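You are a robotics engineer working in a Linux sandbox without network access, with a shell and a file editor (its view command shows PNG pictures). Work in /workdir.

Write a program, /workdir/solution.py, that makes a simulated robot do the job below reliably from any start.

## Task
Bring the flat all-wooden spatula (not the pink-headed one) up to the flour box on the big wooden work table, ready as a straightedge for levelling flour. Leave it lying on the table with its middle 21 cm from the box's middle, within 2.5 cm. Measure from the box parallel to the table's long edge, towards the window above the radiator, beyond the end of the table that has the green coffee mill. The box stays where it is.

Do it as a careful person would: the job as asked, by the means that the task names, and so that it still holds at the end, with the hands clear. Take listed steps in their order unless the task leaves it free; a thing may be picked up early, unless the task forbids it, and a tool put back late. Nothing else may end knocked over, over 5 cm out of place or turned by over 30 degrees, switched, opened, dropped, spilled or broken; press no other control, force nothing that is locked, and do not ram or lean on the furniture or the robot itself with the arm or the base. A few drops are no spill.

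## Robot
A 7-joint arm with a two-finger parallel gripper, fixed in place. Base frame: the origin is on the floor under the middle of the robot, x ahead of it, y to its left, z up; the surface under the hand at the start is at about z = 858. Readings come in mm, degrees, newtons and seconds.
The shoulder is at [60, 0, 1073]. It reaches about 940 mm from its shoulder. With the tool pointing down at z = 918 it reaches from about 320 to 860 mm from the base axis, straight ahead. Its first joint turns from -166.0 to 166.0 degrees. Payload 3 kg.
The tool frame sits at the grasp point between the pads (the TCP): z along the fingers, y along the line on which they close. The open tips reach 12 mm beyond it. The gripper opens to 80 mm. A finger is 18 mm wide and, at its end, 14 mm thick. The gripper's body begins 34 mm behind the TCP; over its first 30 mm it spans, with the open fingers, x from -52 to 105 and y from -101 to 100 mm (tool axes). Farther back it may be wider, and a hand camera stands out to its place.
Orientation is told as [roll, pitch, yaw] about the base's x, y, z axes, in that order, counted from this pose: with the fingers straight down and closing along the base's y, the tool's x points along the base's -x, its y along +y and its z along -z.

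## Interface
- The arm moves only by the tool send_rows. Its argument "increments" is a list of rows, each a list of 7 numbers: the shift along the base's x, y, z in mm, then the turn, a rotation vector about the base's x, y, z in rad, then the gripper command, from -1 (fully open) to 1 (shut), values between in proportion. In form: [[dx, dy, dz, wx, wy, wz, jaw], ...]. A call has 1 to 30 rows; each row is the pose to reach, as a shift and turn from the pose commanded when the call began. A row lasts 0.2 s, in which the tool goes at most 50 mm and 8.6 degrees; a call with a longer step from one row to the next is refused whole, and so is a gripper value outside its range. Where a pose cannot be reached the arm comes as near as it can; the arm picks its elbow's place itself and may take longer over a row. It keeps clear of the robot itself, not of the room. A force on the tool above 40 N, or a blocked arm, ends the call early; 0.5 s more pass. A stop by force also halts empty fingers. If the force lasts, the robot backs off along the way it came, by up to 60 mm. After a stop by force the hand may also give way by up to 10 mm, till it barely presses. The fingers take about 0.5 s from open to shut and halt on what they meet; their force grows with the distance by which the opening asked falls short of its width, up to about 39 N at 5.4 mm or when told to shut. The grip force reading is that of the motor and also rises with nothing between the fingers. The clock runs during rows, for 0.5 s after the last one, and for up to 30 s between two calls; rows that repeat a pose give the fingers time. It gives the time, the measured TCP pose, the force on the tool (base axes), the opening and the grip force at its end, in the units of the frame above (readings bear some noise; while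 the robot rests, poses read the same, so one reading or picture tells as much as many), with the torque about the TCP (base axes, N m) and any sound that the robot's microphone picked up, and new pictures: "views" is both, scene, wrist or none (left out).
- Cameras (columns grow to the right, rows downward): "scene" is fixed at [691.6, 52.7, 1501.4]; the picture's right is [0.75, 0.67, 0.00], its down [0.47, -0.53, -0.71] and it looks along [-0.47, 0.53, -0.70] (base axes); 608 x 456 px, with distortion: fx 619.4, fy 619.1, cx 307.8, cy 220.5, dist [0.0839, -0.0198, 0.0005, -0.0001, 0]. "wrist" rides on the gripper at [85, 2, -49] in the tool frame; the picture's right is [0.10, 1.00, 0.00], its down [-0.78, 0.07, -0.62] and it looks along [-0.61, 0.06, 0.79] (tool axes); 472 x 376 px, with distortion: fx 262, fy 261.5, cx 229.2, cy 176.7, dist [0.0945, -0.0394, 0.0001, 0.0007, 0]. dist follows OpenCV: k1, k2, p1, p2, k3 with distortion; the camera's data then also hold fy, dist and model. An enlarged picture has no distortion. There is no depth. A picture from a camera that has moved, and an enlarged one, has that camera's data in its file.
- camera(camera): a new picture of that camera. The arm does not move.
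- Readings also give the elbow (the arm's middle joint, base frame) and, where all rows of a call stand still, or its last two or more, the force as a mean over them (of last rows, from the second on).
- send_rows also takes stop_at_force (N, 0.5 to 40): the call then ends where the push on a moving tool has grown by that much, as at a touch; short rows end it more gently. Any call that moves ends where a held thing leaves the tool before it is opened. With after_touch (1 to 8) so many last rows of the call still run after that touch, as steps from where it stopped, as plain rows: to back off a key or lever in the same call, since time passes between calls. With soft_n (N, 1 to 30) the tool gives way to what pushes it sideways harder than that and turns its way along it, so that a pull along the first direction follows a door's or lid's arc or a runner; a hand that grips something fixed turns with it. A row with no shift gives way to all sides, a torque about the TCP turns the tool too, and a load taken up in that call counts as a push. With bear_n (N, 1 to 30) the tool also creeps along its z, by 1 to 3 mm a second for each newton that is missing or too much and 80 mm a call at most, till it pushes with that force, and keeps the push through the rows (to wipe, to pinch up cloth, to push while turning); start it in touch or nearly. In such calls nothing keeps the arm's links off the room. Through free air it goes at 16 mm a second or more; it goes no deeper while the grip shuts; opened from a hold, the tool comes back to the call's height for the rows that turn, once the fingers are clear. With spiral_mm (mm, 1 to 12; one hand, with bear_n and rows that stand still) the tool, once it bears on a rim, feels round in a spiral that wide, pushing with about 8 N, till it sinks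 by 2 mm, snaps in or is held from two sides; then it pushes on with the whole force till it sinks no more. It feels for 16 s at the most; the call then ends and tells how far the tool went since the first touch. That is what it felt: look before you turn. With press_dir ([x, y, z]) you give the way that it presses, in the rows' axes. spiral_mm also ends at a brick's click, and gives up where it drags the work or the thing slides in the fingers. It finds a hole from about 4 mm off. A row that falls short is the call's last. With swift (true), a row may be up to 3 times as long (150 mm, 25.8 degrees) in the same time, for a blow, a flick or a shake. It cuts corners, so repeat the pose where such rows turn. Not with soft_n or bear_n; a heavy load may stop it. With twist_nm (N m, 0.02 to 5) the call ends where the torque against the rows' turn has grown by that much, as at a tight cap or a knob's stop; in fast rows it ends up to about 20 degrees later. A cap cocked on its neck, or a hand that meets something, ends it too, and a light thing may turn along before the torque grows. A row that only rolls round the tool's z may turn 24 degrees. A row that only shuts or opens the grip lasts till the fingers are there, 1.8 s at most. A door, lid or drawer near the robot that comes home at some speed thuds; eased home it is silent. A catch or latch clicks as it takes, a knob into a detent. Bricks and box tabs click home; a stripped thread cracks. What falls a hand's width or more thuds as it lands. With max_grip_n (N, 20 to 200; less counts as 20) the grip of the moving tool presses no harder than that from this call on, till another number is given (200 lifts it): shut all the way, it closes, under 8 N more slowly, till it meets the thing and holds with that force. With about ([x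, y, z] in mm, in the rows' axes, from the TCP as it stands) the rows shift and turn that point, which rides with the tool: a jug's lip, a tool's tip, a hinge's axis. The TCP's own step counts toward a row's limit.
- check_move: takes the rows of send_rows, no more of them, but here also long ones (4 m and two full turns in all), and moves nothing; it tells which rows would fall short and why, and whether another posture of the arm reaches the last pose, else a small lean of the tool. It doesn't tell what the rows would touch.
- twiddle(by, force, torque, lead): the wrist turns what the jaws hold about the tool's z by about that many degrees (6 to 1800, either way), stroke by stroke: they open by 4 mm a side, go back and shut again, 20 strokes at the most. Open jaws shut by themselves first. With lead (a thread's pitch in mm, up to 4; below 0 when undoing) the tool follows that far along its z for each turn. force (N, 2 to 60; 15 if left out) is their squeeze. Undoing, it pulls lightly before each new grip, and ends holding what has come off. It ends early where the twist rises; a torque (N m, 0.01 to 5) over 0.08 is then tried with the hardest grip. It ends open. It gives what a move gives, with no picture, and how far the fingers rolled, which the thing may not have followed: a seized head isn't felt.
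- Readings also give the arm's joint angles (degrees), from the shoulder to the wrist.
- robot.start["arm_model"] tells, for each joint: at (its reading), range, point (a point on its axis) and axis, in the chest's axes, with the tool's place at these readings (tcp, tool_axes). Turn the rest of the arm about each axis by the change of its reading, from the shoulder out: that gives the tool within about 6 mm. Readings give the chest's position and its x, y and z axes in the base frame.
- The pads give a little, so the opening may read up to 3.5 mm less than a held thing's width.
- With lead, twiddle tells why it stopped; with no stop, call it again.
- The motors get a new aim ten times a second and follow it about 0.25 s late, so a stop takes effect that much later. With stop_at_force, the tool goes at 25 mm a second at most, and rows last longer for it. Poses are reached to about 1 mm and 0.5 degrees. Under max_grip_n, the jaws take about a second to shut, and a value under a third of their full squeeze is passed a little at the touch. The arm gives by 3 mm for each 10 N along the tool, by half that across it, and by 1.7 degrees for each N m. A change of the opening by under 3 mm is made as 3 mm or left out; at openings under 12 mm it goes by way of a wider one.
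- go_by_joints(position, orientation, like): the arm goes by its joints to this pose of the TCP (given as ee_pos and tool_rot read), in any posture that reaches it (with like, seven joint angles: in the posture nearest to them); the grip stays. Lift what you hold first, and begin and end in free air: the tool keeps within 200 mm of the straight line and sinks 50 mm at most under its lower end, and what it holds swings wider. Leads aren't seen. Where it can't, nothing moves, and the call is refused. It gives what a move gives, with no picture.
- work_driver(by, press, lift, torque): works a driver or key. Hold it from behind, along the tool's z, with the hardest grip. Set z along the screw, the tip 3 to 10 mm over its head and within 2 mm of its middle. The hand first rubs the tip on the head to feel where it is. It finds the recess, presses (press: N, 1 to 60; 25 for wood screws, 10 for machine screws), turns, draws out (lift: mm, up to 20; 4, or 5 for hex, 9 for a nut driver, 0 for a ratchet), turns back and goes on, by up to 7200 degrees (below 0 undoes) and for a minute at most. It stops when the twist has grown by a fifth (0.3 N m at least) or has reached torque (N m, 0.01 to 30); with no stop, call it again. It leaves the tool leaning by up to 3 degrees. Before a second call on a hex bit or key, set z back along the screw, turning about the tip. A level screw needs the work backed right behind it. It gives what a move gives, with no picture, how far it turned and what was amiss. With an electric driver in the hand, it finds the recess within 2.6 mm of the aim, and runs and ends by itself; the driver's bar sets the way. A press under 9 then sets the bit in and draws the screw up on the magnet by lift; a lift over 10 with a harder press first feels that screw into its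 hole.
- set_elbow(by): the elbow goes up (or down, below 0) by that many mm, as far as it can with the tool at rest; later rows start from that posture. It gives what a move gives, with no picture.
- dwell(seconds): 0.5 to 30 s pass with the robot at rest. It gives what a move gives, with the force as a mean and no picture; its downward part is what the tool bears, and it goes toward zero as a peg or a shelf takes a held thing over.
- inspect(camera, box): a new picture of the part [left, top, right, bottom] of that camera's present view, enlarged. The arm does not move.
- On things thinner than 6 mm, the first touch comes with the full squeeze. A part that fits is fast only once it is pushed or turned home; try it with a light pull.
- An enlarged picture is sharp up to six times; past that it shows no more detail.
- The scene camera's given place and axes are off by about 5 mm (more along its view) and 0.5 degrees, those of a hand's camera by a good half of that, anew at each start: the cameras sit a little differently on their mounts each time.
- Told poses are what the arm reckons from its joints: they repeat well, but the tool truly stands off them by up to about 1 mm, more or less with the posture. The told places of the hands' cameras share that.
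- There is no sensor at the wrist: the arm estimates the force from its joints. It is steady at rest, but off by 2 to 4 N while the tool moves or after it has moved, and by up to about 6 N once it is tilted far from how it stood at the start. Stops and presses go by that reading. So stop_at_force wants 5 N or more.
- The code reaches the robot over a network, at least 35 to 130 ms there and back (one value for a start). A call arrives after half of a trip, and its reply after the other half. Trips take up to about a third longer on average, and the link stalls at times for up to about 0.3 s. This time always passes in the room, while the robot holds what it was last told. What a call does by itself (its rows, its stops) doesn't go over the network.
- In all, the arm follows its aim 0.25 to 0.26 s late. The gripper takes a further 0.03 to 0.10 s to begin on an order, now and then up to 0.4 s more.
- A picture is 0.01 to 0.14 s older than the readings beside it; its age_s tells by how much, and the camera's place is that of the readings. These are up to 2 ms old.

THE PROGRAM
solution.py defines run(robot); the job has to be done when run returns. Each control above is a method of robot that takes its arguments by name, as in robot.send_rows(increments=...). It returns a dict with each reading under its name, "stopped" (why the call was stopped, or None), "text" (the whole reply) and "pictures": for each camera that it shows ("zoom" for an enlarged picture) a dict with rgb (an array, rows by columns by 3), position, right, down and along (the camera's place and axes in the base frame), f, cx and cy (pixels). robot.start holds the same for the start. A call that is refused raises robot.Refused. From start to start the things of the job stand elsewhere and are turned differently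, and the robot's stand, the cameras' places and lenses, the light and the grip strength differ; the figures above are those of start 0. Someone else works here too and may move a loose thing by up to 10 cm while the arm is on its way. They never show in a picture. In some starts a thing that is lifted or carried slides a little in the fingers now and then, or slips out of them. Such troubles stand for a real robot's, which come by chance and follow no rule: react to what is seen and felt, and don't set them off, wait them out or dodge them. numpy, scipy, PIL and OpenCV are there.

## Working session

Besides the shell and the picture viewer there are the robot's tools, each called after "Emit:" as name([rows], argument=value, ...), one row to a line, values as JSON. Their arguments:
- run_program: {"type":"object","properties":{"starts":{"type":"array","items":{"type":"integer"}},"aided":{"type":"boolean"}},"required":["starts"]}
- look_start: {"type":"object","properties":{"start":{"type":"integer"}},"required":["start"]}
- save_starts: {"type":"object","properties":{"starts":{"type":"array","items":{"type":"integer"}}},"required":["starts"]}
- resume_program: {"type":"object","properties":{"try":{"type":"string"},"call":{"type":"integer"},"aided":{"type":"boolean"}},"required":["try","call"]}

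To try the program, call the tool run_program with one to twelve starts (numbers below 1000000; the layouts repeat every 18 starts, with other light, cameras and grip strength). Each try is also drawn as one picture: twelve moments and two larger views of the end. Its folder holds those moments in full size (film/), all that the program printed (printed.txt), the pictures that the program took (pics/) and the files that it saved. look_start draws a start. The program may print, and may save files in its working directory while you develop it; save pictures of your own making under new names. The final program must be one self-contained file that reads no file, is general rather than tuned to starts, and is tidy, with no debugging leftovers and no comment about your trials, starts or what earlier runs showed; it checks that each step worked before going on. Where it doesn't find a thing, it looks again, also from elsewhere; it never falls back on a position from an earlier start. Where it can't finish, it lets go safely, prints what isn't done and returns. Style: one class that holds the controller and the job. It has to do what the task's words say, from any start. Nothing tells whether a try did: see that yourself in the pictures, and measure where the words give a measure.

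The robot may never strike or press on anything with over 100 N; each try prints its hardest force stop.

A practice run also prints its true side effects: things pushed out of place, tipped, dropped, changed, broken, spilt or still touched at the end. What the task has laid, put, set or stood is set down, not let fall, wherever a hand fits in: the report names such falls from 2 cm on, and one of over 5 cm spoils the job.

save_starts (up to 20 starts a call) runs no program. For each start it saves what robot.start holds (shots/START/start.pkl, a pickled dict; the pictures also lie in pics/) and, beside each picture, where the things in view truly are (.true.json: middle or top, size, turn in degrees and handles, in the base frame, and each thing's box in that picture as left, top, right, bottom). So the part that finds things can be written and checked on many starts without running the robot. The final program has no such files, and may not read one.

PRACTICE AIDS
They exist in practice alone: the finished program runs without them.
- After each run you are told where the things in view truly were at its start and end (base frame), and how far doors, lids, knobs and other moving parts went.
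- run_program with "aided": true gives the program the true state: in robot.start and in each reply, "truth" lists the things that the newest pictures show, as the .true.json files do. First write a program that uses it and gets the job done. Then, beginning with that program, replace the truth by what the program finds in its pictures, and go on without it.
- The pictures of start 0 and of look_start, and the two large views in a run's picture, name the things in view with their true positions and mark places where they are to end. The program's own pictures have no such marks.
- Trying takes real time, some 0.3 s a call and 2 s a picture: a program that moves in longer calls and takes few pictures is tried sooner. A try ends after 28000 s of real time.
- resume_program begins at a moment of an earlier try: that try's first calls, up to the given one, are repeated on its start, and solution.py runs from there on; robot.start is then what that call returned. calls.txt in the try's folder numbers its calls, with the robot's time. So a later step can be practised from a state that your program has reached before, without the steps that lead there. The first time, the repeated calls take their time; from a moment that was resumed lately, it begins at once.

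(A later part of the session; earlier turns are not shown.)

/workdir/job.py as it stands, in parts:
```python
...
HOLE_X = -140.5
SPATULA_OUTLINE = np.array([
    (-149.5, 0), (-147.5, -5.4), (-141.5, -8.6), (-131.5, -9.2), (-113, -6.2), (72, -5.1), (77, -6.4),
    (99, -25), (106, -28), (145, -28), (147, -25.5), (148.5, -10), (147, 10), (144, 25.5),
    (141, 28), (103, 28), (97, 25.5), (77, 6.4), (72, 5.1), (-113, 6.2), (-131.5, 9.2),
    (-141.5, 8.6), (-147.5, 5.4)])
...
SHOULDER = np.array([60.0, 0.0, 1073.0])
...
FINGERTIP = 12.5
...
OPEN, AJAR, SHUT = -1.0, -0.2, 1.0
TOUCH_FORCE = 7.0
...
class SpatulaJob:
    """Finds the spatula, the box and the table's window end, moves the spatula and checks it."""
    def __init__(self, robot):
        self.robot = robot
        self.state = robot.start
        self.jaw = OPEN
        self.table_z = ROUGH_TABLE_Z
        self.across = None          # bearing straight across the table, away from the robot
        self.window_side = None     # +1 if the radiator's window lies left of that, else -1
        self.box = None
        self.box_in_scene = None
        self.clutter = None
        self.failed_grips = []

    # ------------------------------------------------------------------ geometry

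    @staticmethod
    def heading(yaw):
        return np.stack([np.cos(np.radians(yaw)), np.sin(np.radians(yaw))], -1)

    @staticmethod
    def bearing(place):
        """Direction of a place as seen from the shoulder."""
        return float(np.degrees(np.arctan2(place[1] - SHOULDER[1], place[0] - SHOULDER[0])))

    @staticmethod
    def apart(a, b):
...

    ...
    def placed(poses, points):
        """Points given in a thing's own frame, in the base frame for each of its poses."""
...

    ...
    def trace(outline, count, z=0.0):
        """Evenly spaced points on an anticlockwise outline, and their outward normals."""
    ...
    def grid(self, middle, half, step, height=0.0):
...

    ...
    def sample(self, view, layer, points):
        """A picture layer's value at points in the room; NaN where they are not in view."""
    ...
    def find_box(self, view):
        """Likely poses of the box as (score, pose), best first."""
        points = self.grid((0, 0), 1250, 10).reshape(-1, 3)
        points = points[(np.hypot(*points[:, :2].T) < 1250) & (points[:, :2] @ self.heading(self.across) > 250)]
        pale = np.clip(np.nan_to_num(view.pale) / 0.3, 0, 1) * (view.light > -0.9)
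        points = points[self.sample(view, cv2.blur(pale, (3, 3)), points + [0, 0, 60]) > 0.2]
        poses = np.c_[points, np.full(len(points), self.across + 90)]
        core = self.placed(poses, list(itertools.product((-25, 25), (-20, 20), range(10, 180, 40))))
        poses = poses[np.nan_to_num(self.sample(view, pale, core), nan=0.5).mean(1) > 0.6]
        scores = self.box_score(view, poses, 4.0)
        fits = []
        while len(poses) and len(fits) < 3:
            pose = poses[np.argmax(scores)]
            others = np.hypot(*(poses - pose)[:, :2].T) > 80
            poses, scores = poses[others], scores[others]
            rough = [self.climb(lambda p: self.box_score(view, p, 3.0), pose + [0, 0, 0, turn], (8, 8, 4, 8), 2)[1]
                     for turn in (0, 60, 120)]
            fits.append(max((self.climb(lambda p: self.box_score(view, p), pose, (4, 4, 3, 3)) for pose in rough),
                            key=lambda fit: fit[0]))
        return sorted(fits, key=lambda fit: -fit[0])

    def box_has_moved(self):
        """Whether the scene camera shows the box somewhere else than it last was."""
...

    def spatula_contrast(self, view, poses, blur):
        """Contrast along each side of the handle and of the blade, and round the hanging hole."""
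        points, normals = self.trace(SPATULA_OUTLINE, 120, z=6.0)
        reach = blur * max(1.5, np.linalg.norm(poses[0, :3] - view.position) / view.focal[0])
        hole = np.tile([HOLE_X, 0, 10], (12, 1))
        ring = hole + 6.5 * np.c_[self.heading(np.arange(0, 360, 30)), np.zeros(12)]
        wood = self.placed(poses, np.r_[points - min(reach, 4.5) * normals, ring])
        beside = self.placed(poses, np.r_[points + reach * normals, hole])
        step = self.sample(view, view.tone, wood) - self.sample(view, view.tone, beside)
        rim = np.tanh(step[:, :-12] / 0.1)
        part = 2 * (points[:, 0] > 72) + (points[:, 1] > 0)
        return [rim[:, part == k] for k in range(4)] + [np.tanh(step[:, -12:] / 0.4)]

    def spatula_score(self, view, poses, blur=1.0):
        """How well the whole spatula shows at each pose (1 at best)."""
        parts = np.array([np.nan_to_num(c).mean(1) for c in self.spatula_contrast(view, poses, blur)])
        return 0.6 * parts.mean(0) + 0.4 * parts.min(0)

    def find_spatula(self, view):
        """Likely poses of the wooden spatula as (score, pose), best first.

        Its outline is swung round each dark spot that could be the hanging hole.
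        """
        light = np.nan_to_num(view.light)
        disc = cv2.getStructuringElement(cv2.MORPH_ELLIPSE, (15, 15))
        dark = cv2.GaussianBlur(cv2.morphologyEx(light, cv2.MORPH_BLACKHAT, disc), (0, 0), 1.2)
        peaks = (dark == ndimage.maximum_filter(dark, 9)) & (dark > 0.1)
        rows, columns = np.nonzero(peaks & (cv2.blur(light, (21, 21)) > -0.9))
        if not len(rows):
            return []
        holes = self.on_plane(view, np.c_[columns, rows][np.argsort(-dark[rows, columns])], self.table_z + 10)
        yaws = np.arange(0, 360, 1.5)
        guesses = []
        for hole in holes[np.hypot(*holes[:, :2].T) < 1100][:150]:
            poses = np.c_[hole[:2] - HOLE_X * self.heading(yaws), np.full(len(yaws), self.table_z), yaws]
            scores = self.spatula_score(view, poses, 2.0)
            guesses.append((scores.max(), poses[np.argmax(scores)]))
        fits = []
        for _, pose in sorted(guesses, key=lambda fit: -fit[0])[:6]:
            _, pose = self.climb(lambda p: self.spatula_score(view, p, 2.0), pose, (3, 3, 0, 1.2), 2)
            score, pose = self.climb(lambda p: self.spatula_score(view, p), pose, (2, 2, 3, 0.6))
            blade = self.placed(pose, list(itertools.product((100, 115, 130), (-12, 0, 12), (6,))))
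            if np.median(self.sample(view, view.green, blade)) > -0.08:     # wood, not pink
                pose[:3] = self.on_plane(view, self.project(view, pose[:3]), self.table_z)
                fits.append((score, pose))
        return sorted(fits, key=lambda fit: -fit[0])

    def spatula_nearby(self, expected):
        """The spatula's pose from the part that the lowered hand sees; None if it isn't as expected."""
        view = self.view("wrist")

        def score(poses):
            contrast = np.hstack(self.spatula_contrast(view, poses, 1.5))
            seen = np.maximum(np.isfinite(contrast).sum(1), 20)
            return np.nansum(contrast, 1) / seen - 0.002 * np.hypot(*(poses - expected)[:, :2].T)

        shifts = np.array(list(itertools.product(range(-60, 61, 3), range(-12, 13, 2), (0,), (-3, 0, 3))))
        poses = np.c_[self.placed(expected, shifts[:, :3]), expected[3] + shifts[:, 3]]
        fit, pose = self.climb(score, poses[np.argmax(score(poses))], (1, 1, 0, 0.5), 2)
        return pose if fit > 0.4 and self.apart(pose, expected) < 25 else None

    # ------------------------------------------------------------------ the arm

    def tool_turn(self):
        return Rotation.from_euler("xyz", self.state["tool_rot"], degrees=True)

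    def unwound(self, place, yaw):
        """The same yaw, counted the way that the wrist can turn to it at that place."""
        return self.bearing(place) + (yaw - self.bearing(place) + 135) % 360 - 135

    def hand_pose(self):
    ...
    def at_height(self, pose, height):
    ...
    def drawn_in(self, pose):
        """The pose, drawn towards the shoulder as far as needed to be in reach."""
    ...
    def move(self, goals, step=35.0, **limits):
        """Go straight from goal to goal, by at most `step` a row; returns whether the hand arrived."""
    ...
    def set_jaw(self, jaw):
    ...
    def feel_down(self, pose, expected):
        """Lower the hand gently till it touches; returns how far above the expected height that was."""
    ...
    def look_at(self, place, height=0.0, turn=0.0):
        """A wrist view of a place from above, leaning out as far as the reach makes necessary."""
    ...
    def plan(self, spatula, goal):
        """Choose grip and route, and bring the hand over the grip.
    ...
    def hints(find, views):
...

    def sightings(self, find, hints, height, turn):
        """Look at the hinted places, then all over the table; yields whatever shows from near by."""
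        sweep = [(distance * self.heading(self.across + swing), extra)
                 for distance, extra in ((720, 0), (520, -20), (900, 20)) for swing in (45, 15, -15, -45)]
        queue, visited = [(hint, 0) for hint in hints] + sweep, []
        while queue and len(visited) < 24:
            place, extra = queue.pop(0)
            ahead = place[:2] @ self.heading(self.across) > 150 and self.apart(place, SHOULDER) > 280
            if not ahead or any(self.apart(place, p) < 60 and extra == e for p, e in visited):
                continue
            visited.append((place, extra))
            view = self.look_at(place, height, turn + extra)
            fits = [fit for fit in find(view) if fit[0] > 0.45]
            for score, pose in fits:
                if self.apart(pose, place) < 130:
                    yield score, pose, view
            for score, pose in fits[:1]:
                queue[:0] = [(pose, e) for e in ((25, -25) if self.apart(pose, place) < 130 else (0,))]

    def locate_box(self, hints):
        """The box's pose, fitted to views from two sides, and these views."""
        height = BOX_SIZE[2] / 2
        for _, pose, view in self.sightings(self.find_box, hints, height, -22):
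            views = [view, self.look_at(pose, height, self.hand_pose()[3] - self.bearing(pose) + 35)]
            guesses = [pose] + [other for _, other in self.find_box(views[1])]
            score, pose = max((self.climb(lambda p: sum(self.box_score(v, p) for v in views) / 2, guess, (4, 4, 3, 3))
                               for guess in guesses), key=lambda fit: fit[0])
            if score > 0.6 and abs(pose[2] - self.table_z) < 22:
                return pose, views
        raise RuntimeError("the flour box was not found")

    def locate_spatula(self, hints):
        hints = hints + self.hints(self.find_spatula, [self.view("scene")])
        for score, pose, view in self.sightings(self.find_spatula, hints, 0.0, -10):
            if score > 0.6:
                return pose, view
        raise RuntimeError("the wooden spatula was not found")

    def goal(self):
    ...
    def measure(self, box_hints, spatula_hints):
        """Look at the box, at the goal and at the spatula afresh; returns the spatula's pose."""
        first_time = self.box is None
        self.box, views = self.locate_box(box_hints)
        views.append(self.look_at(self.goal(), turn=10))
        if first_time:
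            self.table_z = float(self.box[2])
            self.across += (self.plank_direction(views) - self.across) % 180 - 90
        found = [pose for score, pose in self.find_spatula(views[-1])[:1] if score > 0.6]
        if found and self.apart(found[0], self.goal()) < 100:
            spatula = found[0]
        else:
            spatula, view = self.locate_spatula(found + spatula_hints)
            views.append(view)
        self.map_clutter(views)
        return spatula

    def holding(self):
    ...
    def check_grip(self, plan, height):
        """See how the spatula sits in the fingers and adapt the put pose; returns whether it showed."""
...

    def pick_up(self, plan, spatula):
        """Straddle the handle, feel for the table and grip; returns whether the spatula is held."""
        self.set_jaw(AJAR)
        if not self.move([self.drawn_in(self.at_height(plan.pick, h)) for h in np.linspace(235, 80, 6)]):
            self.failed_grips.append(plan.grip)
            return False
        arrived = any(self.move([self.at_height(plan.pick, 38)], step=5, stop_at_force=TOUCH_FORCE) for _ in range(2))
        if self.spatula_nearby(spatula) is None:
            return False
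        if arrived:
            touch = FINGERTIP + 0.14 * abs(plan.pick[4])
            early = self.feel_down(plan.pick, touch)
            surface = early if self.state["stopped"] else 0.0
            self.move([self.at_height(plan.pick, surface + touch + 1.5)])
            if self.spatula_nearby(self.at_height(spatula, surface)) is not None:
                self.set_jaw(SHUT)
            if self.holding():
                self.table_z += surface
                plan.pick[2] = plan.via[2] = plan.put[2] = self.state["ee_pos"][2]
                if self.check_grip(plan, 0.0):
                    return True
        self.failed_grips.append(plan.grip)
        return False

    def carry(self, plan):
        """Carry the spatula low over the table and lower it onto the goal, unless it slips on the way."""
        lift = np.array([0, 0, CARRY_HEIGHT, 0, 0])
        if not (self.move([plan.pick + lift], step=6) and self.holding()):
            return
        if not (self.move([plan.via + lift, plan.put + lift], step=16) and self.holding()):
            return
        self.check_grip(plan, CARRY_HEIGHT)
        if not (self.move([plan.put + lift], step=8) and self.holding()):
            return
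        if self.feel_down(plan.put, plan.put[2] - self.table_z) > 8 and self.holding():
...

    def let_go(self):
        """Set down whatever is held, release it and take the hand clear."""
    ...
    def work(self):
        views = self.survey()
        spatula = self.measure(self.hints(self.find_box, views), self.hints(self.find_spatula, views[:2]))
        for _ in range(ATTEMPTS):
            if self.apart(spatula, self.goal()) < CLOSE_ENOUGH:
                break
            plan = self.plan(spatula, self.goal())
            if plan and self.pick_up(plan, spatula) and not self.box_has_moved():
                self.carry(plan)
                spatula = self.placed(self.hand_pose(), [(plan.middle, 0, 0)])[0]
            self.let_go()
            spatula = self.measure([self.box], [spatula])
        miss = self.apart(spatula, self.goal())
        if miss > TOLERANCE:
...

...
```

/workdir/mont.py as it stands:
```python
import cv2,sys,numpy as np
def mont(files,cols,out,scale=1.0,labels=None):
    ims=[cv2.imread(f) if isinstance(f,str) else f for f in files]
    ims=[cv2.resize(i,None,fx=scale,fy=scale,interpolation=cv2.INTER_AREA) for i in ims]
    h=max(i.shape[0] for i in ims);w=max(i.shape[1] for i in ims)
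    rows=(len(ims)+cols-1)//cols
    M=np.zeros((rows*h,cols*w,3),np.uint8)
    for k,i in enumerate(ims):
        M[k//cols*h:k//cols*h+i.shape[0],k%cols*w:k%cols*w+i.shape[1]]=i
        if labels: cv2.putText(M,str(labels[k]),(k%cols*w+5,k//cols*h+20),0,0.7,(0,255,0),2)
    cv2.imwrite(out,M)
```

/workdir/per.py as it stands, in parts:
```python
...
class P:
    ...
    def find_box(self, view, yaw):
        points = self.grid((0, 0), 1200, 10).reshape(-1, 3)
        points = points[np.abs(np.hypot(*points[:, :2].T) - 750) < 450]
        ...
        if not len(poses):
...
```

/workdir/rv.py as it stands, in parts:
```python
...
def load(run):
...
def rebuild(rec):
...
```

View /workdir/pics/m.png

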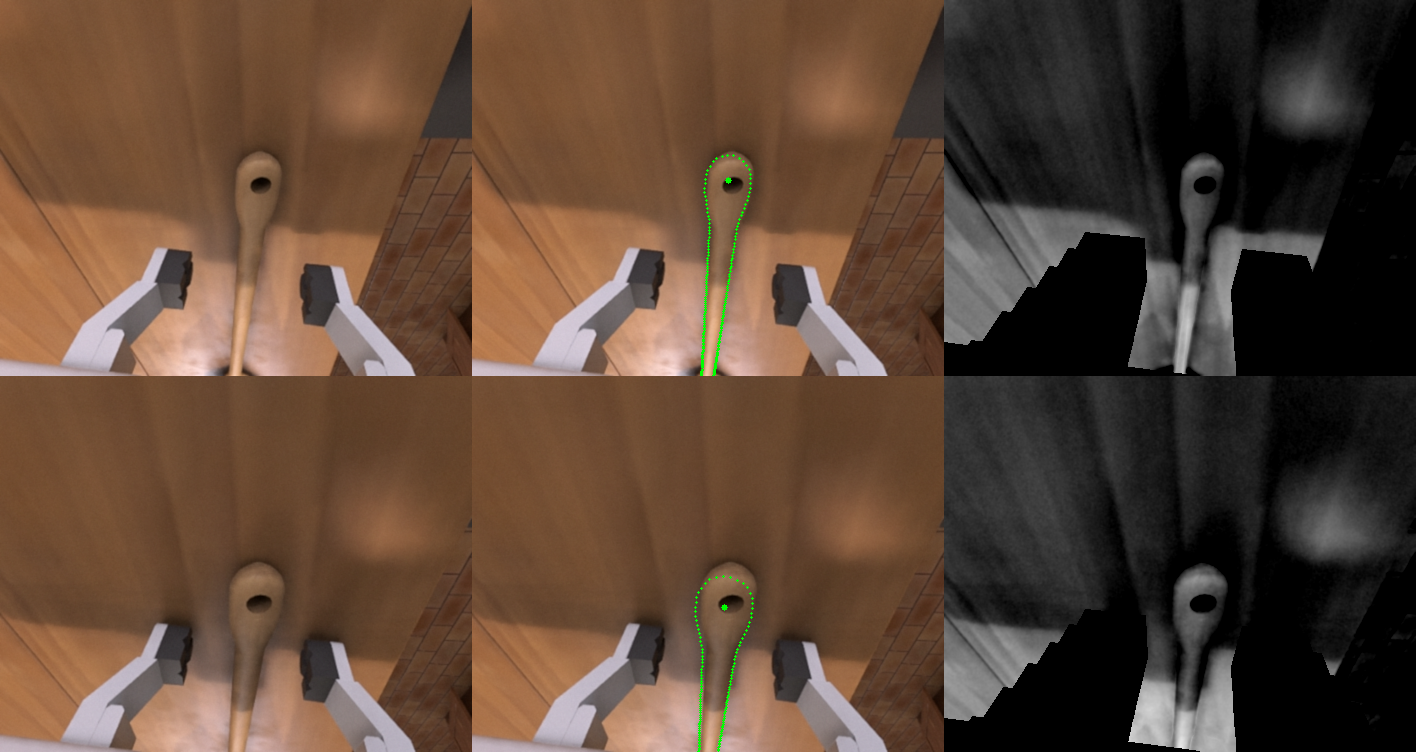

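```bash
cd /workdir && python3 - <<'EOF'
s=open('job.py').read()
a=s.index("    def spatula_contrast(");b=s.index("    def find_spatula(")
s=s[:a]+'''    def spatula_contrast(self, view, poses, blur):
        """Points on the spatula's outline, and for each pose the contrast there and at the hanging hole."""
        points, normals = self.trace(SPATULA_OUTLINE, 120, z=6.0)
        reach = blur * max(1.5, np.linalg.norm(poses[0, :3] - view.position) / view.focal[0])
        hole = np.tile([HOLE_X, 0, 10], (12, 1))
        ring = hole + 6.5 * np.c_[self.heading(np.arange(0, 360, 30)), np.zeros(12)]
        wood = self.placed(poses, np.r_[points - min(reach, 4.5) * normals, ring])
        beside = self.placed(poses, np.r_[points + reach * normals, hole])
        step = self.sample(view, view.tone, wood) - self.sample(view, view.tone, beside)
        return points, np.tanh(step[:, :-12] / 0.1), np.tanh(step[:, -12:] / 0.4).mean(1)

    def spatula_score(self, view, poses, blur=1.0):
        """How well the hole and both sides of handle and blade show at each pose (1 at best)."""
        points, rim, hole = map(np.nan_to_num, self.spatula_contrast(view, poses, blur))
        side = 2 * (points[:, 0] > 72) + (points[:, 1] > 0)
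        parts = np.array([rim[:, side == k].mean(1) for k in range(4)] + [hole])
        return 0.6 * parts.mean(0) + 0.4 * parts.min(0)

'''+s[b:]
a=s.index("    def spatula_nearby(");b=s.index("    # ------------------------------------------------------------------ the arm")
s=s[:a]+'''    def spatula_nearby(self, expected):
        """The spatula's pose from the part that the lowered hand sees; None if it isn't as expected."""
        view = self.view("wrist")

        def score(poses):
            points, rim, hole = self.spatula_contrast(view, poses, 1.5)
            distance = np.linalg.norm(self.placed(poses, points) - view.position, axis=-1)
            contrast = np.c_[rim, hole]
            weight = np.c_[(100 / distance) ** 3, np.full(len(poses), 15)] * np.isfinite(contrast)
            fit = np.nansum(weight * contrast, 1) / np.maximum(weight.sum(1), 12)
            return fit - 0.002 * np.hypot(*(poses - expected)[:, :2].T)

        shifts = np.array(list(itertools.product(range(-60, 61, 3), range(-12, 13, 2), (0,), (-3, 0, 3))))
        poses = np.c_[self.placed(expected, shifts[:, :3]), expected[3] + shifts[:, 3]]
        fit, pose = self.climb(score, poses[np.argmax(score(poses))], (1, 1, 0, 0.5), 2)
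        return pose if fit > 0.45 and self.apart(pose, expected) < 25 else None

'''+s[b:]
s=s.replace("(np.hypot(*points[:, :2].T) < 1250) &","(np.hypot(*points[:, :2].T) < 1200) &").replace("self.grid((0, 0), 1250, 10)","self.grid((0, 0), 1200, 10)")
s=s.replace('''                            key=lambda fit: fit[0]))
        return sorted(fits, key=lambda fit: -fit[0])
''','''                            key=lambda fit: fit[0]))
        return sorted((fit for fit in fits if abs(fit[1][2] - self.table_z) < 25), key=lambda fit: -fit[0])
''')
a=s.index("    @staticmethod\n    def hints(");b=s.index("    def locate_box(")
s=s[:a]+'''    def sightings(self, find, hints, height, turn):
        """Look at hinted places and all over the table, likeliest first; yields what shows from near by.

        A hint is a (score, place).
        """
        queue = [(score, place, 0) for score, place in hints]
        queue += [(score, distance * self.heading(self.across + swing), extra)
                  for score, distance, extra in ((0.58, 720, 0), (0.5, 520, -20), (0.45, 900, 20))
                  for swing in (45, 15, -15, -45)]
        visited = []
        while queue and len(visited) < 24:
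            queue.sort(key=lambda entry: -entry[0])
            score, place, extra = queue.pop(0)
            ahead = place[:2] @ self.heading(self.across) > 150 and 280 < self.apart(place, SHOULDER) < 1180
            if score < 0.4 or not ahead or any(self.apart(place, p) < 60 and extra == e for p, e in visited):
                continue
            visited.append((place, extra))
            view = self.look_at(place, height, turn + extra)
            for score, pose in find(view):
                if self.apart(pose, place) > 130:
                    queue.append((score, pose, 0))
                elif score > 0.45:
                    yield score, pose, view
                    queue += [(score - 0.05, pose, other) for other in (25, -20)]

'''+s[b:]
s=s.replace('''        hints = hints + self.hints(self.find_spatula, [self.view("scene")])
''','''        hints = hints + self.find_spatula(self.view("scene"))
''')
s=s.replace('''        found = [pose for score, pose in self.find_spatula(views[-1])[:1] if score > 0.6]
        if found and self.apart(found[0], self.goal()) < 100:
            spatula = found[0]
        else:
            spatula, view = self.locate_spatula(found + spatula_hints)
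''','''        fits = self.find_spatula(views[-1])
        if fits and fits[0][0] > 0.6 and self.apart(fits[0][1], self.goal()) < 100:
            spatula = fits[0][1]
        else:
            spatula, view = self.locate_spatula(fits + spatula_hints)
''')
s=s.replace('''        spatula = self.measure(self.hints(self.find_box, views), self.hints(self.find_spatula, views[:2]))
''','''        spatula = self.measure([fit for view in views for fit in self.find_box(view)],
                               [fit for view in views[:2] for fit in self.find_spatula(view)])
''')
s=s.replace('''            plan = self.plan(spatula, self.goal())
            if plan and self.pick_up(plan, spatula) and not self.box_has_moved():
                self.carry(plan)
                spatula = self.placed(self.hand_pose(), [(plan.middle, 0, 0)])[0]
            self.let_go()
            spatula = self.measure([self.box], [spatula])
''','''            plan, left_at = self.plan(spatula, self.goal()), spatula
            if plan and self.pick_up(plan, spatula) and not self.box_has_moved():
                self.carry(plan)
                left_at = self.placed(self.hand_pose(), [(plan.middle, 0, 0)])[0]
            self.let_go()
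            spatula = self.measure([(1.0, self.box)], [(0.7, left_at)])
''')
a=s.index("    def pick_up(");b=s.index("    def carry(")
s=s[:a]+'''    def pick_up(self, plan, spatula):
        """Straddle the handle, feel for the table and grip; returns whether the spatula is held.

        The hand gives up if the handle no longer shows between its fingers, unless it gave up at
        this very place before and the view from above then proved the spatula to be there.
        """
        proven = any(self.apart(spatula, place) < 10 for place in self.missed_at)
        self.set_jaw(AJAR)
        if self.move([self.drawn_in(self.at_height(plan.pick, h)) for h in np.linspace(235, 80, 6)]):
            hover = self.at_height(plan.pick, 38)
            arrived = any(self.move([hover], step=4, stop_at_force=TOUCH_FORCE) for _ in range(2))
            present = proven or self.spatula_nearby(spatula) is not None
            if arrived and present:
                touch = FINGERTIP + 0.14 * abs(plan.pick[4])
                early = self.feel_down(plan.pick, touch)
                surface = early if self.state["stopped"] else 0.0
                self.move([self.at_height(plan.pick, surface + touch + 1.5)])
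                present = proven or self.spatula_nearby(self.at_height(spatula, surface)) is not None
                if present:
                    self.set_jaw(SHUT)
                if self.holding():
                    self.table_z += surface
                    plan.pick[2] = plan.via[2] = plan.put[2] = self.state["ee_pos"][2]
                    present = self.check_grip(plan, 0.0) or proven
                    if present:
                        return True
            if not present:
                self.missed_at.append(spatula)
                return False
        self.failed_grips.append(plan.grip)
        return False

'''+s[b:]
s=s.replace("        self.failed_grips = []\n","        self.failed_grips = []\n        self.missed_at = []\n")
open('job.py','w').write(s)
EOF
cat > t9.py <<'EOF'
from rv import *
import re,sys,glob
last=[None]
c=SpatulaJob.climb
def climb(*a,**k): last[0]=c(*a,**k);return last[0]
SpatulaJob.climb=staticmethod(climb)
for f in sorted(sum((glob.glob('runs/'+a) for a in sys.argv[1:]),[])):
    run=f[5:];V=load(run);o=run
    for l in open(f+'/trace.txt'):
        m=re.search(r' view .*-> v(\d+)',l)
        if m: n=int(m[1])
        m=re.search(r'spatula_nearby \[(\[.*?\])\]',l)
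        if m:
            e=np.array(eval(m[1]));p,v=rebuild(V[n]);p.view=lambda c:v
            r=p.spatula_nearby(e);d=(last[0][1]-e)[:2]@p.heading(e[3]+np.array([0,90])).T
            o+=f' |{n} {last[0][0]:.2f} {d[0]:.0f},{d[1]:.0f}'+('' if r is not None else ' X')
    print(o)
EOF
python3 t9.py '007*' '008*'
```

```text
007_start0 |8 0.92 -1,-1 |9 0.92 -0,-0 |10 1.00 0,0 |12 0.86 1,1
007_start1 |8 0.99 -1,-5 |9 0.98 -0,-8 |10 1.00 1,0 |12 0.99 0,-2
007_start12
008_start11 |9 0.21 9,-11 X |15 1.00 0,-1 |16 0.97 -3,-2 |17 0.99 -3,-0 |19 0.93 -2,-8
008_start12 |9 0.87 -0,-0 |10 0.75 23,-10 |16 0.70 1,1 |22 0.70 2,0 |28 0.70 0,1 |34 0.68 -0,-6 |40 0.70 2,1 |46 0.71 1,1 |52 0.69 0,3 |58 0.68 1,1 |64 0.68 0,-4
008_start14 |9 0.38 -11,-6 X |15 1.00 0,0 |16 0.98 -1,-0 |17 1.00 0,0 |19 0.94 -5,1
008_start17 |9 0.95 3,-2 |10 0.92 2,-2 |11 0.99 3,0 |18 0.98 4,-1 |19 0.91 4,-4 |20 0.99 3,-0 |27 0.94 4,-1 |28 0.89 4,4 |29 0.99 4,1 |31 0.98 0,0
008_start7 |17 0.98 5,3 |18 0.98 3,3 |19 0.99 3,0 |21 0.97 2,0
008_start8 |9 0.97 -0,-3 |10 0.95 -1,-1 |11 1.00 -0,-0 |13 0.99 -1,0
```

```bash
cd /workdir && python3 - <<'EOF'
s=open('job.py').read()
a=s.index("        def score(poses):\n            points, rim, hole");b=s.index("        shifts = np.array(list(itertools.product(range(-60")
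s=s[:a]+'''        def evidence(poses):
            points, rim, hole = self.spatula_contrast(view, poses, 1.5)
            distance = np.linalg.norm(self.placed(poses, points) - view.position, axis=-1)
            contrast = np.c_[rim, hole]
            weight = np.c_[(100 / distance) ** 3, np.full(len(poses), 15)] * np.isfinite(contrast)
            return np.nansum(weight * contrast, 1), weight.sum(1)

        def score(poses):
            shown, visible = evidence(poses)
            return shown / np.maximum(visible, due) - 0.002 * np.hypot(*(poses - expected)[:, :2].T)

        due = max(evidence(expected[None])[1][0], 10)
'''+s[b:]
open('job.py','w').write(s)
EOF
python3 t9.py '007*' '008*'; cat > t6.py <<'EOF'
from rv import *
ims=[]
for r,n in (('007_start1',8),('007_start1',9),('007_start1',12),('008_start11',17),('008_start11',19),('008_start14',19),('008_start14',9),('008_start11',9),('008_start12',34)):
    p,v=rebuild(load(r)[n]);ims+=[np.ascontiguousarray(v.rgb[...,::-1])]
mont(ims,3,'pics/m.png')
EOF
python3 t6.py
```

```text
007_start0 |8 0.92 -1,-1 |9 0.92 -0,-0 |10 1.00 0,0 |12 0.84 1,-0
007_start1 |8 0.99 -1,-5 |9 0.88 -0,-7 |10 0.98 -0,-0 |12 0.97 0,-2
007_start12
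008_start11 |9 0.21 9,-11 X |15 1.00 0,-2 |16 0.97 -3,-2 |17 0.99 -3,-0 |19 0.93 -2,-8
008_start12 |9 0.87 -0,-0 |10 0.66 -5,7 |16 0.69 1,1 |22 0.68 1,0 |28 0.68 0,-1 |34 0.68 -0,-6 |40 0.68 1,0 |46 0.68 -0,-6 |52 0.69 0,2 |58 0.66 0,-5 |64 0.67 0,-4
008_start14 |9 0.32 -6,-7 X |15 1.00 0,0 |16 0.98 -1,-0 |17 1.00 0,0 |19 0.89 -39,0 X
008_start17 |9 0.92 3,-2 |10 0.90 1,-3 |11 0.91 3,-8 |18 0.95 3,-1 |19 0.85 3,-4 |20 0.95 2,-1 |27 0.90 4,-1 |28 0.82 4,4 |29 0.88 4,-3 |31 0.98 -0,0
008_start7 |17 0.94 3,3 |18 0.93 2,2 |19 0.95 2,-2 |21 0.94 1,-0
008_start8 |9 0.97 -0,-3 |10 0.95 -1,-1 |11 1.00 -0,-0 |13 0.99 -1,0
```

View /workdir/pics/m.png

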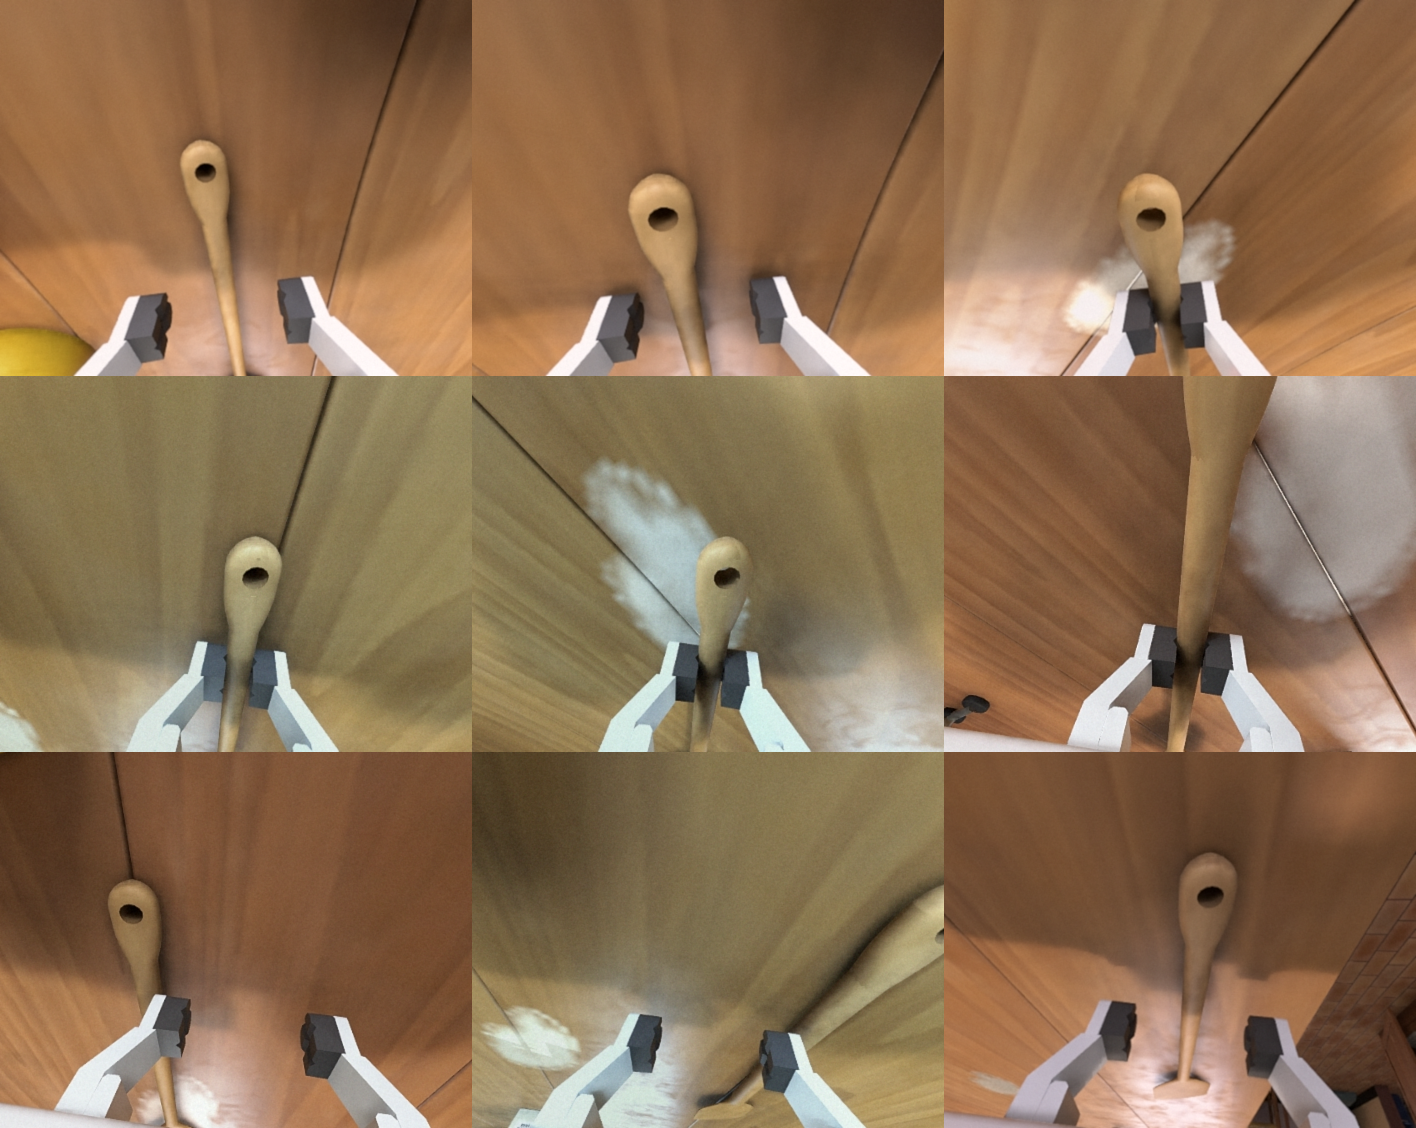

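```bash
cd /workdir && python3 - <<'EOF'
s=open('job.py').read()
s=s.replace('''        shifts = np.array(list(itertools.product(range(-60, 61, 3), range(-12, 13, 2), (0,), (-3, 0, 3))))
''','''        hole_in_view = np.isfinite(self.spatula_contrast(view, expected[None], 1.5)[2][0])
        lengthwise = range(-60, 61, 3) if hole_in_view else (0,)
        shifts = np.array(list(itertools.product(lengthwise, range(-12, 13, 2), (0,), (-3, 0, 3))))
''')
open('job.py','w').write(s)
EOF
python3 t9.py '008_start14'; cat job.py tail.py > solution.py && python3 -c "import solution"
```

```text
008_start14 |9 0.32 -6,-7 X |15 1.00 0,0 |16 0.98 -1,0 |17 1.00 0,0 |19 0.91 0,3
```

Emit:
run_program(starts=[12,7,2,3,4,5,6,9,10,13,15,16])

```text
start 12: the program ran to its end; ended at 77 s after 54 calls; force stops 0; side effects: none; picture: runs/009_start12/film.png
truly, at the start (base frame, mm): wooden spatula middle [297.0, 311.0, 875.0], turned 85.0 degrees; work table top [794.0, 568.0, 869.0], turned 92.0 degrees
truly, at the end (base frame, mm): wooden spatula middle [634.0, 696.0, 875.0], turned 55.0 degrees; work table top [794.0, 568.0, 869.0], turned 92.0 degrees; timer dial middle [599.0, 237.0, 919.0], turned to 0.0 degrees (shut 0.0, open 330.0); wind-up timer middle [599.0, 237.0, 889.0], turned -69.0 degrees
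truly, parts that move: timer dial turns from 0 (shut) to 330 (open) degrees: 0 at the start, 0 to 0 on the way, 0 at the end
Done: the spatula lies 4 mm from its place by the flour box.

start 7: the program ran to its end; ended at 85 s after 59 calls; force stops 0; side effects: none; picture: runs/009_start7/film.png
truly, at the start (base frame, mm): wooden spatula middle [452.0, 330.0, 869.0], turned 171.0 degrees; work table top [541.0, 755.0, 863.0], turned 175.0 degrees; flour box middle [150.0, 721.0, 953.0], turned 175.0 degrees; silicone spatula middle [93.0, 276.0, 869.0], turned 166.0 degrees
truly, at the end (base frame, mm): wooden spatula middle [360.0, 707.0, 869.0], turned 136.0 degrees; work table top [541.0, 755.0, 863.0], turned 175.0 degrees; flour box middle [150.0, 721.0, 953.0], turned 175.0 degrees
truly, parts that move: churn crank turns from 0 (shut) to 360 (open) degrees: 0 at the start, 0 to 0 on the way, 0 at the end; timer dial turns from 0 (shut) to 330 (open) degrees: 0 at the start, 0 to 0 on the way, 0 at the end
Done: the spatula lies 5 mm from its place by the flour box.

start 2: the program ran to its end; ended at 111 s after 82 calls; force stops 0; side effects: none; picture: runs/009_start2/film.png
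truly, at the start (base frame, mm): wooden spatula middle [689.0, 213.0, 859.0], turned 131.0 degrees; work table top [812.0, 475.0, 853.0], turned 142.0 degrees; silicone spatula middle [131.0, 338.0, 859.0], turned 130.0 degrees; flour box middle [472.0, 617.0, 943.0], turned 142.0 degrees; walnut middle [258.0, 715.0, 872.0], turned 14.0 degrees; orange half middle [-6.0, 536.0, 871.0], turned 107.0 degrees
truly, at the end (base frame, mm): wooden spatula middle [642.0, 491.0, 859.0], turned 103.0 degrees; work table top [812.0, 475.0, 853.0], turned 142.0 degrees; flour box middle [472.0, 617.0, 943.0], turned 142.0 degrees
truly, parts that move: timer dial turns from 0 (shut) to 330 (open) degrees: 0 at the start, 0 to 0 on the way, 0 at the end; food mill crank turns from 0 (shut) to 360 (open) degrees: -0 at the start, -0 to -0 on the way, -0 at the end; mill paddle turns from 0 (shut) to 360 (open) degrees: -0 at the start, -0 to -0 on the way, -0 at the end
Done: the spatula lies 3 mm from its place by the flour box.

start 3: the program ran to its end; ended at 70 s after 53 calls; force stops 0; side effects: none; picture: runs/009_start3/film.png
truly, at the start (base frame, mm): wooden spatula middle [417.0, 380.0, 869.0], turned 82.0 degrees; timer dial middle [574.0, 60.0, 914.0], turned to 0.0 degrees (shut 0.0, open 330.0); wind-up timer middle [574.0, 60.0, 883.0], turned -54.0 degrees; stewed apple bowl middle [397.0, -221.0, 889.0], turned 103.0 degrees; stewed apple piece middle [378.0, -233.0, 877.0], turned 109.0 degrees
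truly, at the end (base frame, mm): wooden spatula middle [561.0, 364.0, 869.0], turned 46.0 degrees; work table top [856.0, 430.0, 863.0], turned 85.0 degrees; timer dial middle [574.0, 60.0, 914.0], turned to 0.0 degrees (shut 0.0, open 330.0); wind-up timer middle [574.0, 60.0, 883.0], turned -54.0 degrees; flour box middle [577.0, 572.0, 953.0], turned 85.0 degrees
truly, parts that move: timer dial turns from 0 (shut) to 330 (open) degrees: 0 at the start, 0 to 0 on the way, 0 at the end
Done: the spatula lies 2 mm from its place by the flour box.

start 4: the program ran to its end; ended at 139 s after 105 calls; force stops 0; side effects: none; picture: runs/009_start4/film.png
truly, at the start (base frame, mm): wooden spatula middle [361.0, 537.0, 870.0], turned 95.0 degrees; work table top [856.0, 416.0, 864.0], turned 84.0 degrees; timer dial middle [568.0, 55.0, 914.0], turned to 0.0 degrees (shut 0.0, open 330.0); wind-up timer middle [568.0, 55.0, 884.0], turned -135.0 degrees; cheese cube middle [625.0, -77.0, 884.0], turned 44.0 degrees; cheese cube middle [598.0, -102.0, 884.0], turned 44.0 degrees; saucer middle [624.0, -103.0, 876.0], turned -90.0 degrees; cheese cube middle [650.0, -103.0, 884.0], turned 44.0 degrees; cheese cube middle [624.0, -129.0, 884.0], turned 44.0 degrees; cheese dish middle [917.0, -53.0, 890.0], turned 84.0 degrees
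truly, at the end (base frame, mm): wooden spatula middle [570.0, 370.0, 870.0], turned 124.0 degrees; work table top [856.0, 416.0, 864.0], turned 84.0 degrees; timer dial middle [568.0, 55.0, 914.0], turned to 0.0 degrees (shut 0.0, open 330.0); wind-up timer middle [568.0, 55.0, 884.0], turned -135.0 degrees; flour box middle [595.0, 580.0, 954.0], turned 84.0 degrees
truly, parts that move: timer dial turns from 0 (shut) to 330 (open) degrees: 0 at the start, 0 to 0 on the way, 0 at the end; mill paddle turns from 0 (shut) to 360 (open) degrees: -0 at the start, -0 to -0 on the way, -0 at the end; food mill crank turns from 0 (shut) to 360 (open) degrees: -0 at the start, -0 to -0 on the way, -0 at the end
Done: the spatula lies 5 mm from its place by the flour box.

start 5: the program ran to its end; ended at 72 s after 52 calls; force stops 0; side effects: none; picture: runs/009_start5/film.png
truly, at the start (base frame, mm): wooden spatula middle [516.0, 469.0, 865.0], turned 95.0 degrees; work table top [802.0, 542.0, 859.0], turned 96.0 degrees
truly, at the end (base frame, mm): wooden spatula middle [616.0, 515.0, 865.0], turned 58.0 degrees; work table top [802.0, 542.0, 859.0], turned 96.0 degrees; timer dial middle [637.0, 222.0, 909.0], turned to 0.0 degrees (shut 0.0, open 330.0); wind-up timer middle [637.0, 222.0, 879.0], turned -55.0 degrees; flour box middle [594.0, 721.0, 949.0], turned 96.0 degrees; food mill crank middle [961.0, 364.0, 1091.0], turned to -0.0 degrees (shut 0.0, open 360.0)
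truly, parts that move: timer dial turns from 0 (shut) to 330 (open) degrees: 0 at the start, 0 to 0 on the way, 0 at the end; food mill crank turns from 0 (shut) to 360 (open) degrees: -0 at the start, -0 to -0 on the way, -0 at the end
Done: the spatula lies 3 mm from its place by the flour box.

start 6: the program ran to its end; ended at 75 s after 52 calls; force stops 0; side effects: none; picture: runs/009_start6/film.png
truly, at the start (base frame, mm): wooden spatula middle [273.0, 486.0, 875.0], turned 86.0 degrees; work table top [803.0, 477.0, 869.0], turned 91.0 degrees; timer dial middle [515.0, 93.0, 919.0], turned to 0.0 degrees (shut 0.0, open 330.0); wind-up timer middle [515.0, 93.0, 889.0], turned -111.0 degrees; cheese cube middle [643.0, -50.0, 888.0], turned 112.0 degrees; cheese cube middle [608.0, -64.0, 888.0], turned 112.0 degrees; saucer middle [633.0, -74.0, 881.0], turned -21.0 degrees; food mill crank middle [945.0, 286.0, 1101.0], turned to -0.0 degrees (shut 0.0, open 360.0); cheese cube middle [656.0, -84.0, 888.0], turned 112.0 degrees; cheese cube middle [622.0, -98.0, 888.0], turned 112.0 degrees
truly, at the end (base frame, mm): wooden spatula middle [572.0, 505.0, 875.0], turned 50.0 degrees; work table top [803.0, 477.0, 869.0], turned 91.0 degrees; flour box middle [567.0, 718.0, 959.0], turned 91.0 degrees; timer dial middle [515.0, 93.0, 919.0], turned to 0.0 degrees (shut 0.0, open 330.0); wind-up timer middle [515.0, 93.0, 889.0], turned -111.0 degrees
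truly, parts that move: timer dial turns from 0 (shut) to 330 (open) degrees: 0 at the start, 0 to 0 on the way, 0 at the end; food mill crank turns from 0 (shut) to 360 (open) degrees: -0 at the start, -0 to -0 on the way, -0 at the end
Done: the spatula lies 3 mm from its place by the flour box.

start 9: the program ran to its end; ended at 116 s after 82 calls; force stops 0; side effects: none; picture: runs/009_start9/film.png
truly, at the start (base frame, mm): wooden spatula middle [418.0, 185.0, 867.0], turned 86.0 degrees; cheese cube middle [581.0, -55.0, 881.0], turned 131.0 degrees; cheese cube middle [605.0, -83.0, 881.0], turned 131.0 degrees; cheese cube middle [608.0, -31.0, 881.0], turned 131.0 degrees; cheese cube middle [633.0, -58.0, 881.0], turned 131.0 degrees; saucer middle [607.0, -57.0, 873.0], turned -3.0 degrees; timer dial middle [552.0, 107.0, 912.0], turned to 0.0 degrees (shut 0.0, open 330.0); wind-up timer middle [552.0, 107.0, 881.0], turned -148.0 degrees; stewed apple piece middle [378.0, -241.0, 877.0], turned 137.0 degrees; stewed apple bowl middle [357.0, -239.0, 887.0], turned 137.0 degrees; stewed apple piece middle [338.0, -220.0, 877.0], turned 137.0 degrees; stewed apple piece middle [347.0, -259.0, 875.0], turned 143.0 degrees; cheese dish middle [895.0, -84.0, 887.0], turned 89.0 degrees; bean measure middle [621.0, -423.0, 899.0], turned 174.0 degrees
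truly, at the end (base frame, mm): wooden spatula middle [582.0, 369.0, 867.0], turned 122.0 degrees; work table top [852.0, 446.0, 861.0], turned 84.0 degrees; timer dial middle [552.0, 107.0, 912.0], turned to 0.0 degrees (shut 0.0, open 330.0); wind-up timer middle [552.0, 107.0, 881.0], turned -148.0 degrees; flour box middle [606.0, 575.0, 951.0], turned 84.0 degrees
truly, parts that move: timer dial turns from 0 (shut) to 330 (open) degrees: 0 at the start, 0 to 0 on the way, 0 at the end
Done: the spatula lies 3 mm from its place by the flour box.

start 10: the program ran to its end; ended at 75 s after 53 calls; force stops 0; side effects: none; picture: runs/009_start10/film.png
truly, at the start (base frame, mm): wooden spatula middle [290.0, 533.0, 864.0], turned 113.0 degrees; work table top [770.0, 520.0, 858.0], turned 94.0 degrees
truly, at the end (base frame, mm): wooden spatula middle [514.0, 615.0, 864.0], turned 132.0 degrees; work table top [770.0, 520.0, 858.0], turned 94.0 degrees; flour box middle [502.0, 823.0, 948.0], turned 94.0 degrees
truly, parts that move: timer dial turns from 0 (shut) to 330 (open) degrees: 0 at the start, 0 to 0 on the way, 0 at the end
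Done: the spatula lies 7 mm from its place by the flour box.

start 13: the program ran to its end; ended at 140 s after 107 calls; force stops 0; side effects: none; picture: runs/009_start13/film.png
truly, at the start (base frame, mm): wooden spatula middle [389.0, 135.0, 870.0], turned 91.0 degrees; work table top [873.0, 386.0, 865.0], turned 83.0 degrees; timer dial middle [642.0, 108.0, 915.0], turned to 0.0 degrees (shut 0.0, open 330.0); wind-up timer middle [642.0, 108.0, 885.0], turned -66.0 degrees; flour box middle [665.0, 536.0, 955.0], turned 83.0 degrees
truly, at the end (base frame, mm): wooden spatula middle [636.0, 330.0, 870.0], turned 129.0 degrees; work table top [873.0, 386.0, 865.0], turned 83.0 degrees; timer dial middle [642.0, 108.0, 915.0], turned to 0.0 degrees (shut 0.0, open 330.0); wind-up timer middle [642.0, 108.0, 885.0], turned -66.0 degrees; flour box middle [665.0, 536.0, 955.0], turned 83.0 degrees
truly, parts that move: timer dial turns from 0 (shut) to 330 (open) degrees: 0 at the start, 0 to 0 on the way, 0 at the end
Done: the spatula lies 6 mm from its place by the flour box.

start 15: the program ran to its end; ended at 76 s after 53 calls; force stops 0; side effects: none; picture: runs/009_start15/film.png
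truly, at the start (base frame, mm): wooden spatula middle [376.0, 621.0, 857.0], turned 94.0 degrees; work table top [886.0, 470.0, 852.0], turned 88.0 degrees; timer dial middle [613.0, 151.0, 902.0], turned to 0.0 degrees (shut 0.0, open 330.0); wind-up timer middle [613.0, 151.0, 872.0], turned -80.0 degrees; flour box middle [657.0, 577.0, 942.0], turned 88.0 degrees
truly, at the end (base frame, mm): wooden spatula middle [648.0, 369.0, 858.0], turned 136.0 degrees; work table top [886.0, 470.0, 852.0], turned 88.0 degrees; timer dial middle [613.0, 151.0, 902.0], turned to 0.0 degrees (shut 0.0, open 330.0); wind-up timer middle [613.0, 151.0, 872.0], turned -80.0 degrees; flour box middle [657.0, 577.0, 942.0], turned 88.0 degrees
truly, parts that move: timer dial turns from 0 (shut) to 330 (open) degrees: 0 at the start, 0 to 0 on the way, 0 at the end; mill paddle turns from 0 (shut) to 360 (open) degrees: -0 at the start, -0 to -0 on the way, -0 at the end
Done: the spatula lies 2 mm from its place by the flour box.

start 16: the program ran to its end; ended at 80 s after 54 calls; force stops 0; side effects: none; picture: runs/009_start16/film.png
truly, at the start (base frame, mm): wooden spatula middle [425.0, 362.0, 865.0], turned -177.0 degrees; silicone spatula middle [-160.0, 289.0, 866.0], turned 154.0 degrees; walnut middle [-278.0, 638.0, 879.0], turned -40.0 degrees; walnut middle [-303.0, 616.0, 878.0], turned 12.0 degrees; flour box middle [-90.0, 769.0, 949.0], turned 176.0 degrees; walnut bowl middle [-305.0, 647.0, 883.0], turned -176.0 degrees; orange half middle [-444.0, 445.0, 878.0], turned 176.0 degrees; orange half middle [-451.0, 345.0, 878.0], turned 176.0 degrees
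truly, at the end (base frame, mm): wooden spatula middle [119.0, 758.0, 865.0], turned 135.0 degrees; work table top [279.0, 778.0, 859.0], turned 176.0 degrees; flour box middle [-90.0, 769.0, 949.0], turned 176.0 degrees
truly, parts that move: timer dial turns from 0 (shut) to 330 (open) degrees: 0 at the start, 0 to 0 on the way, 0 at the end
Done: the spatula lies 2 mm from its place by the flour box.
```

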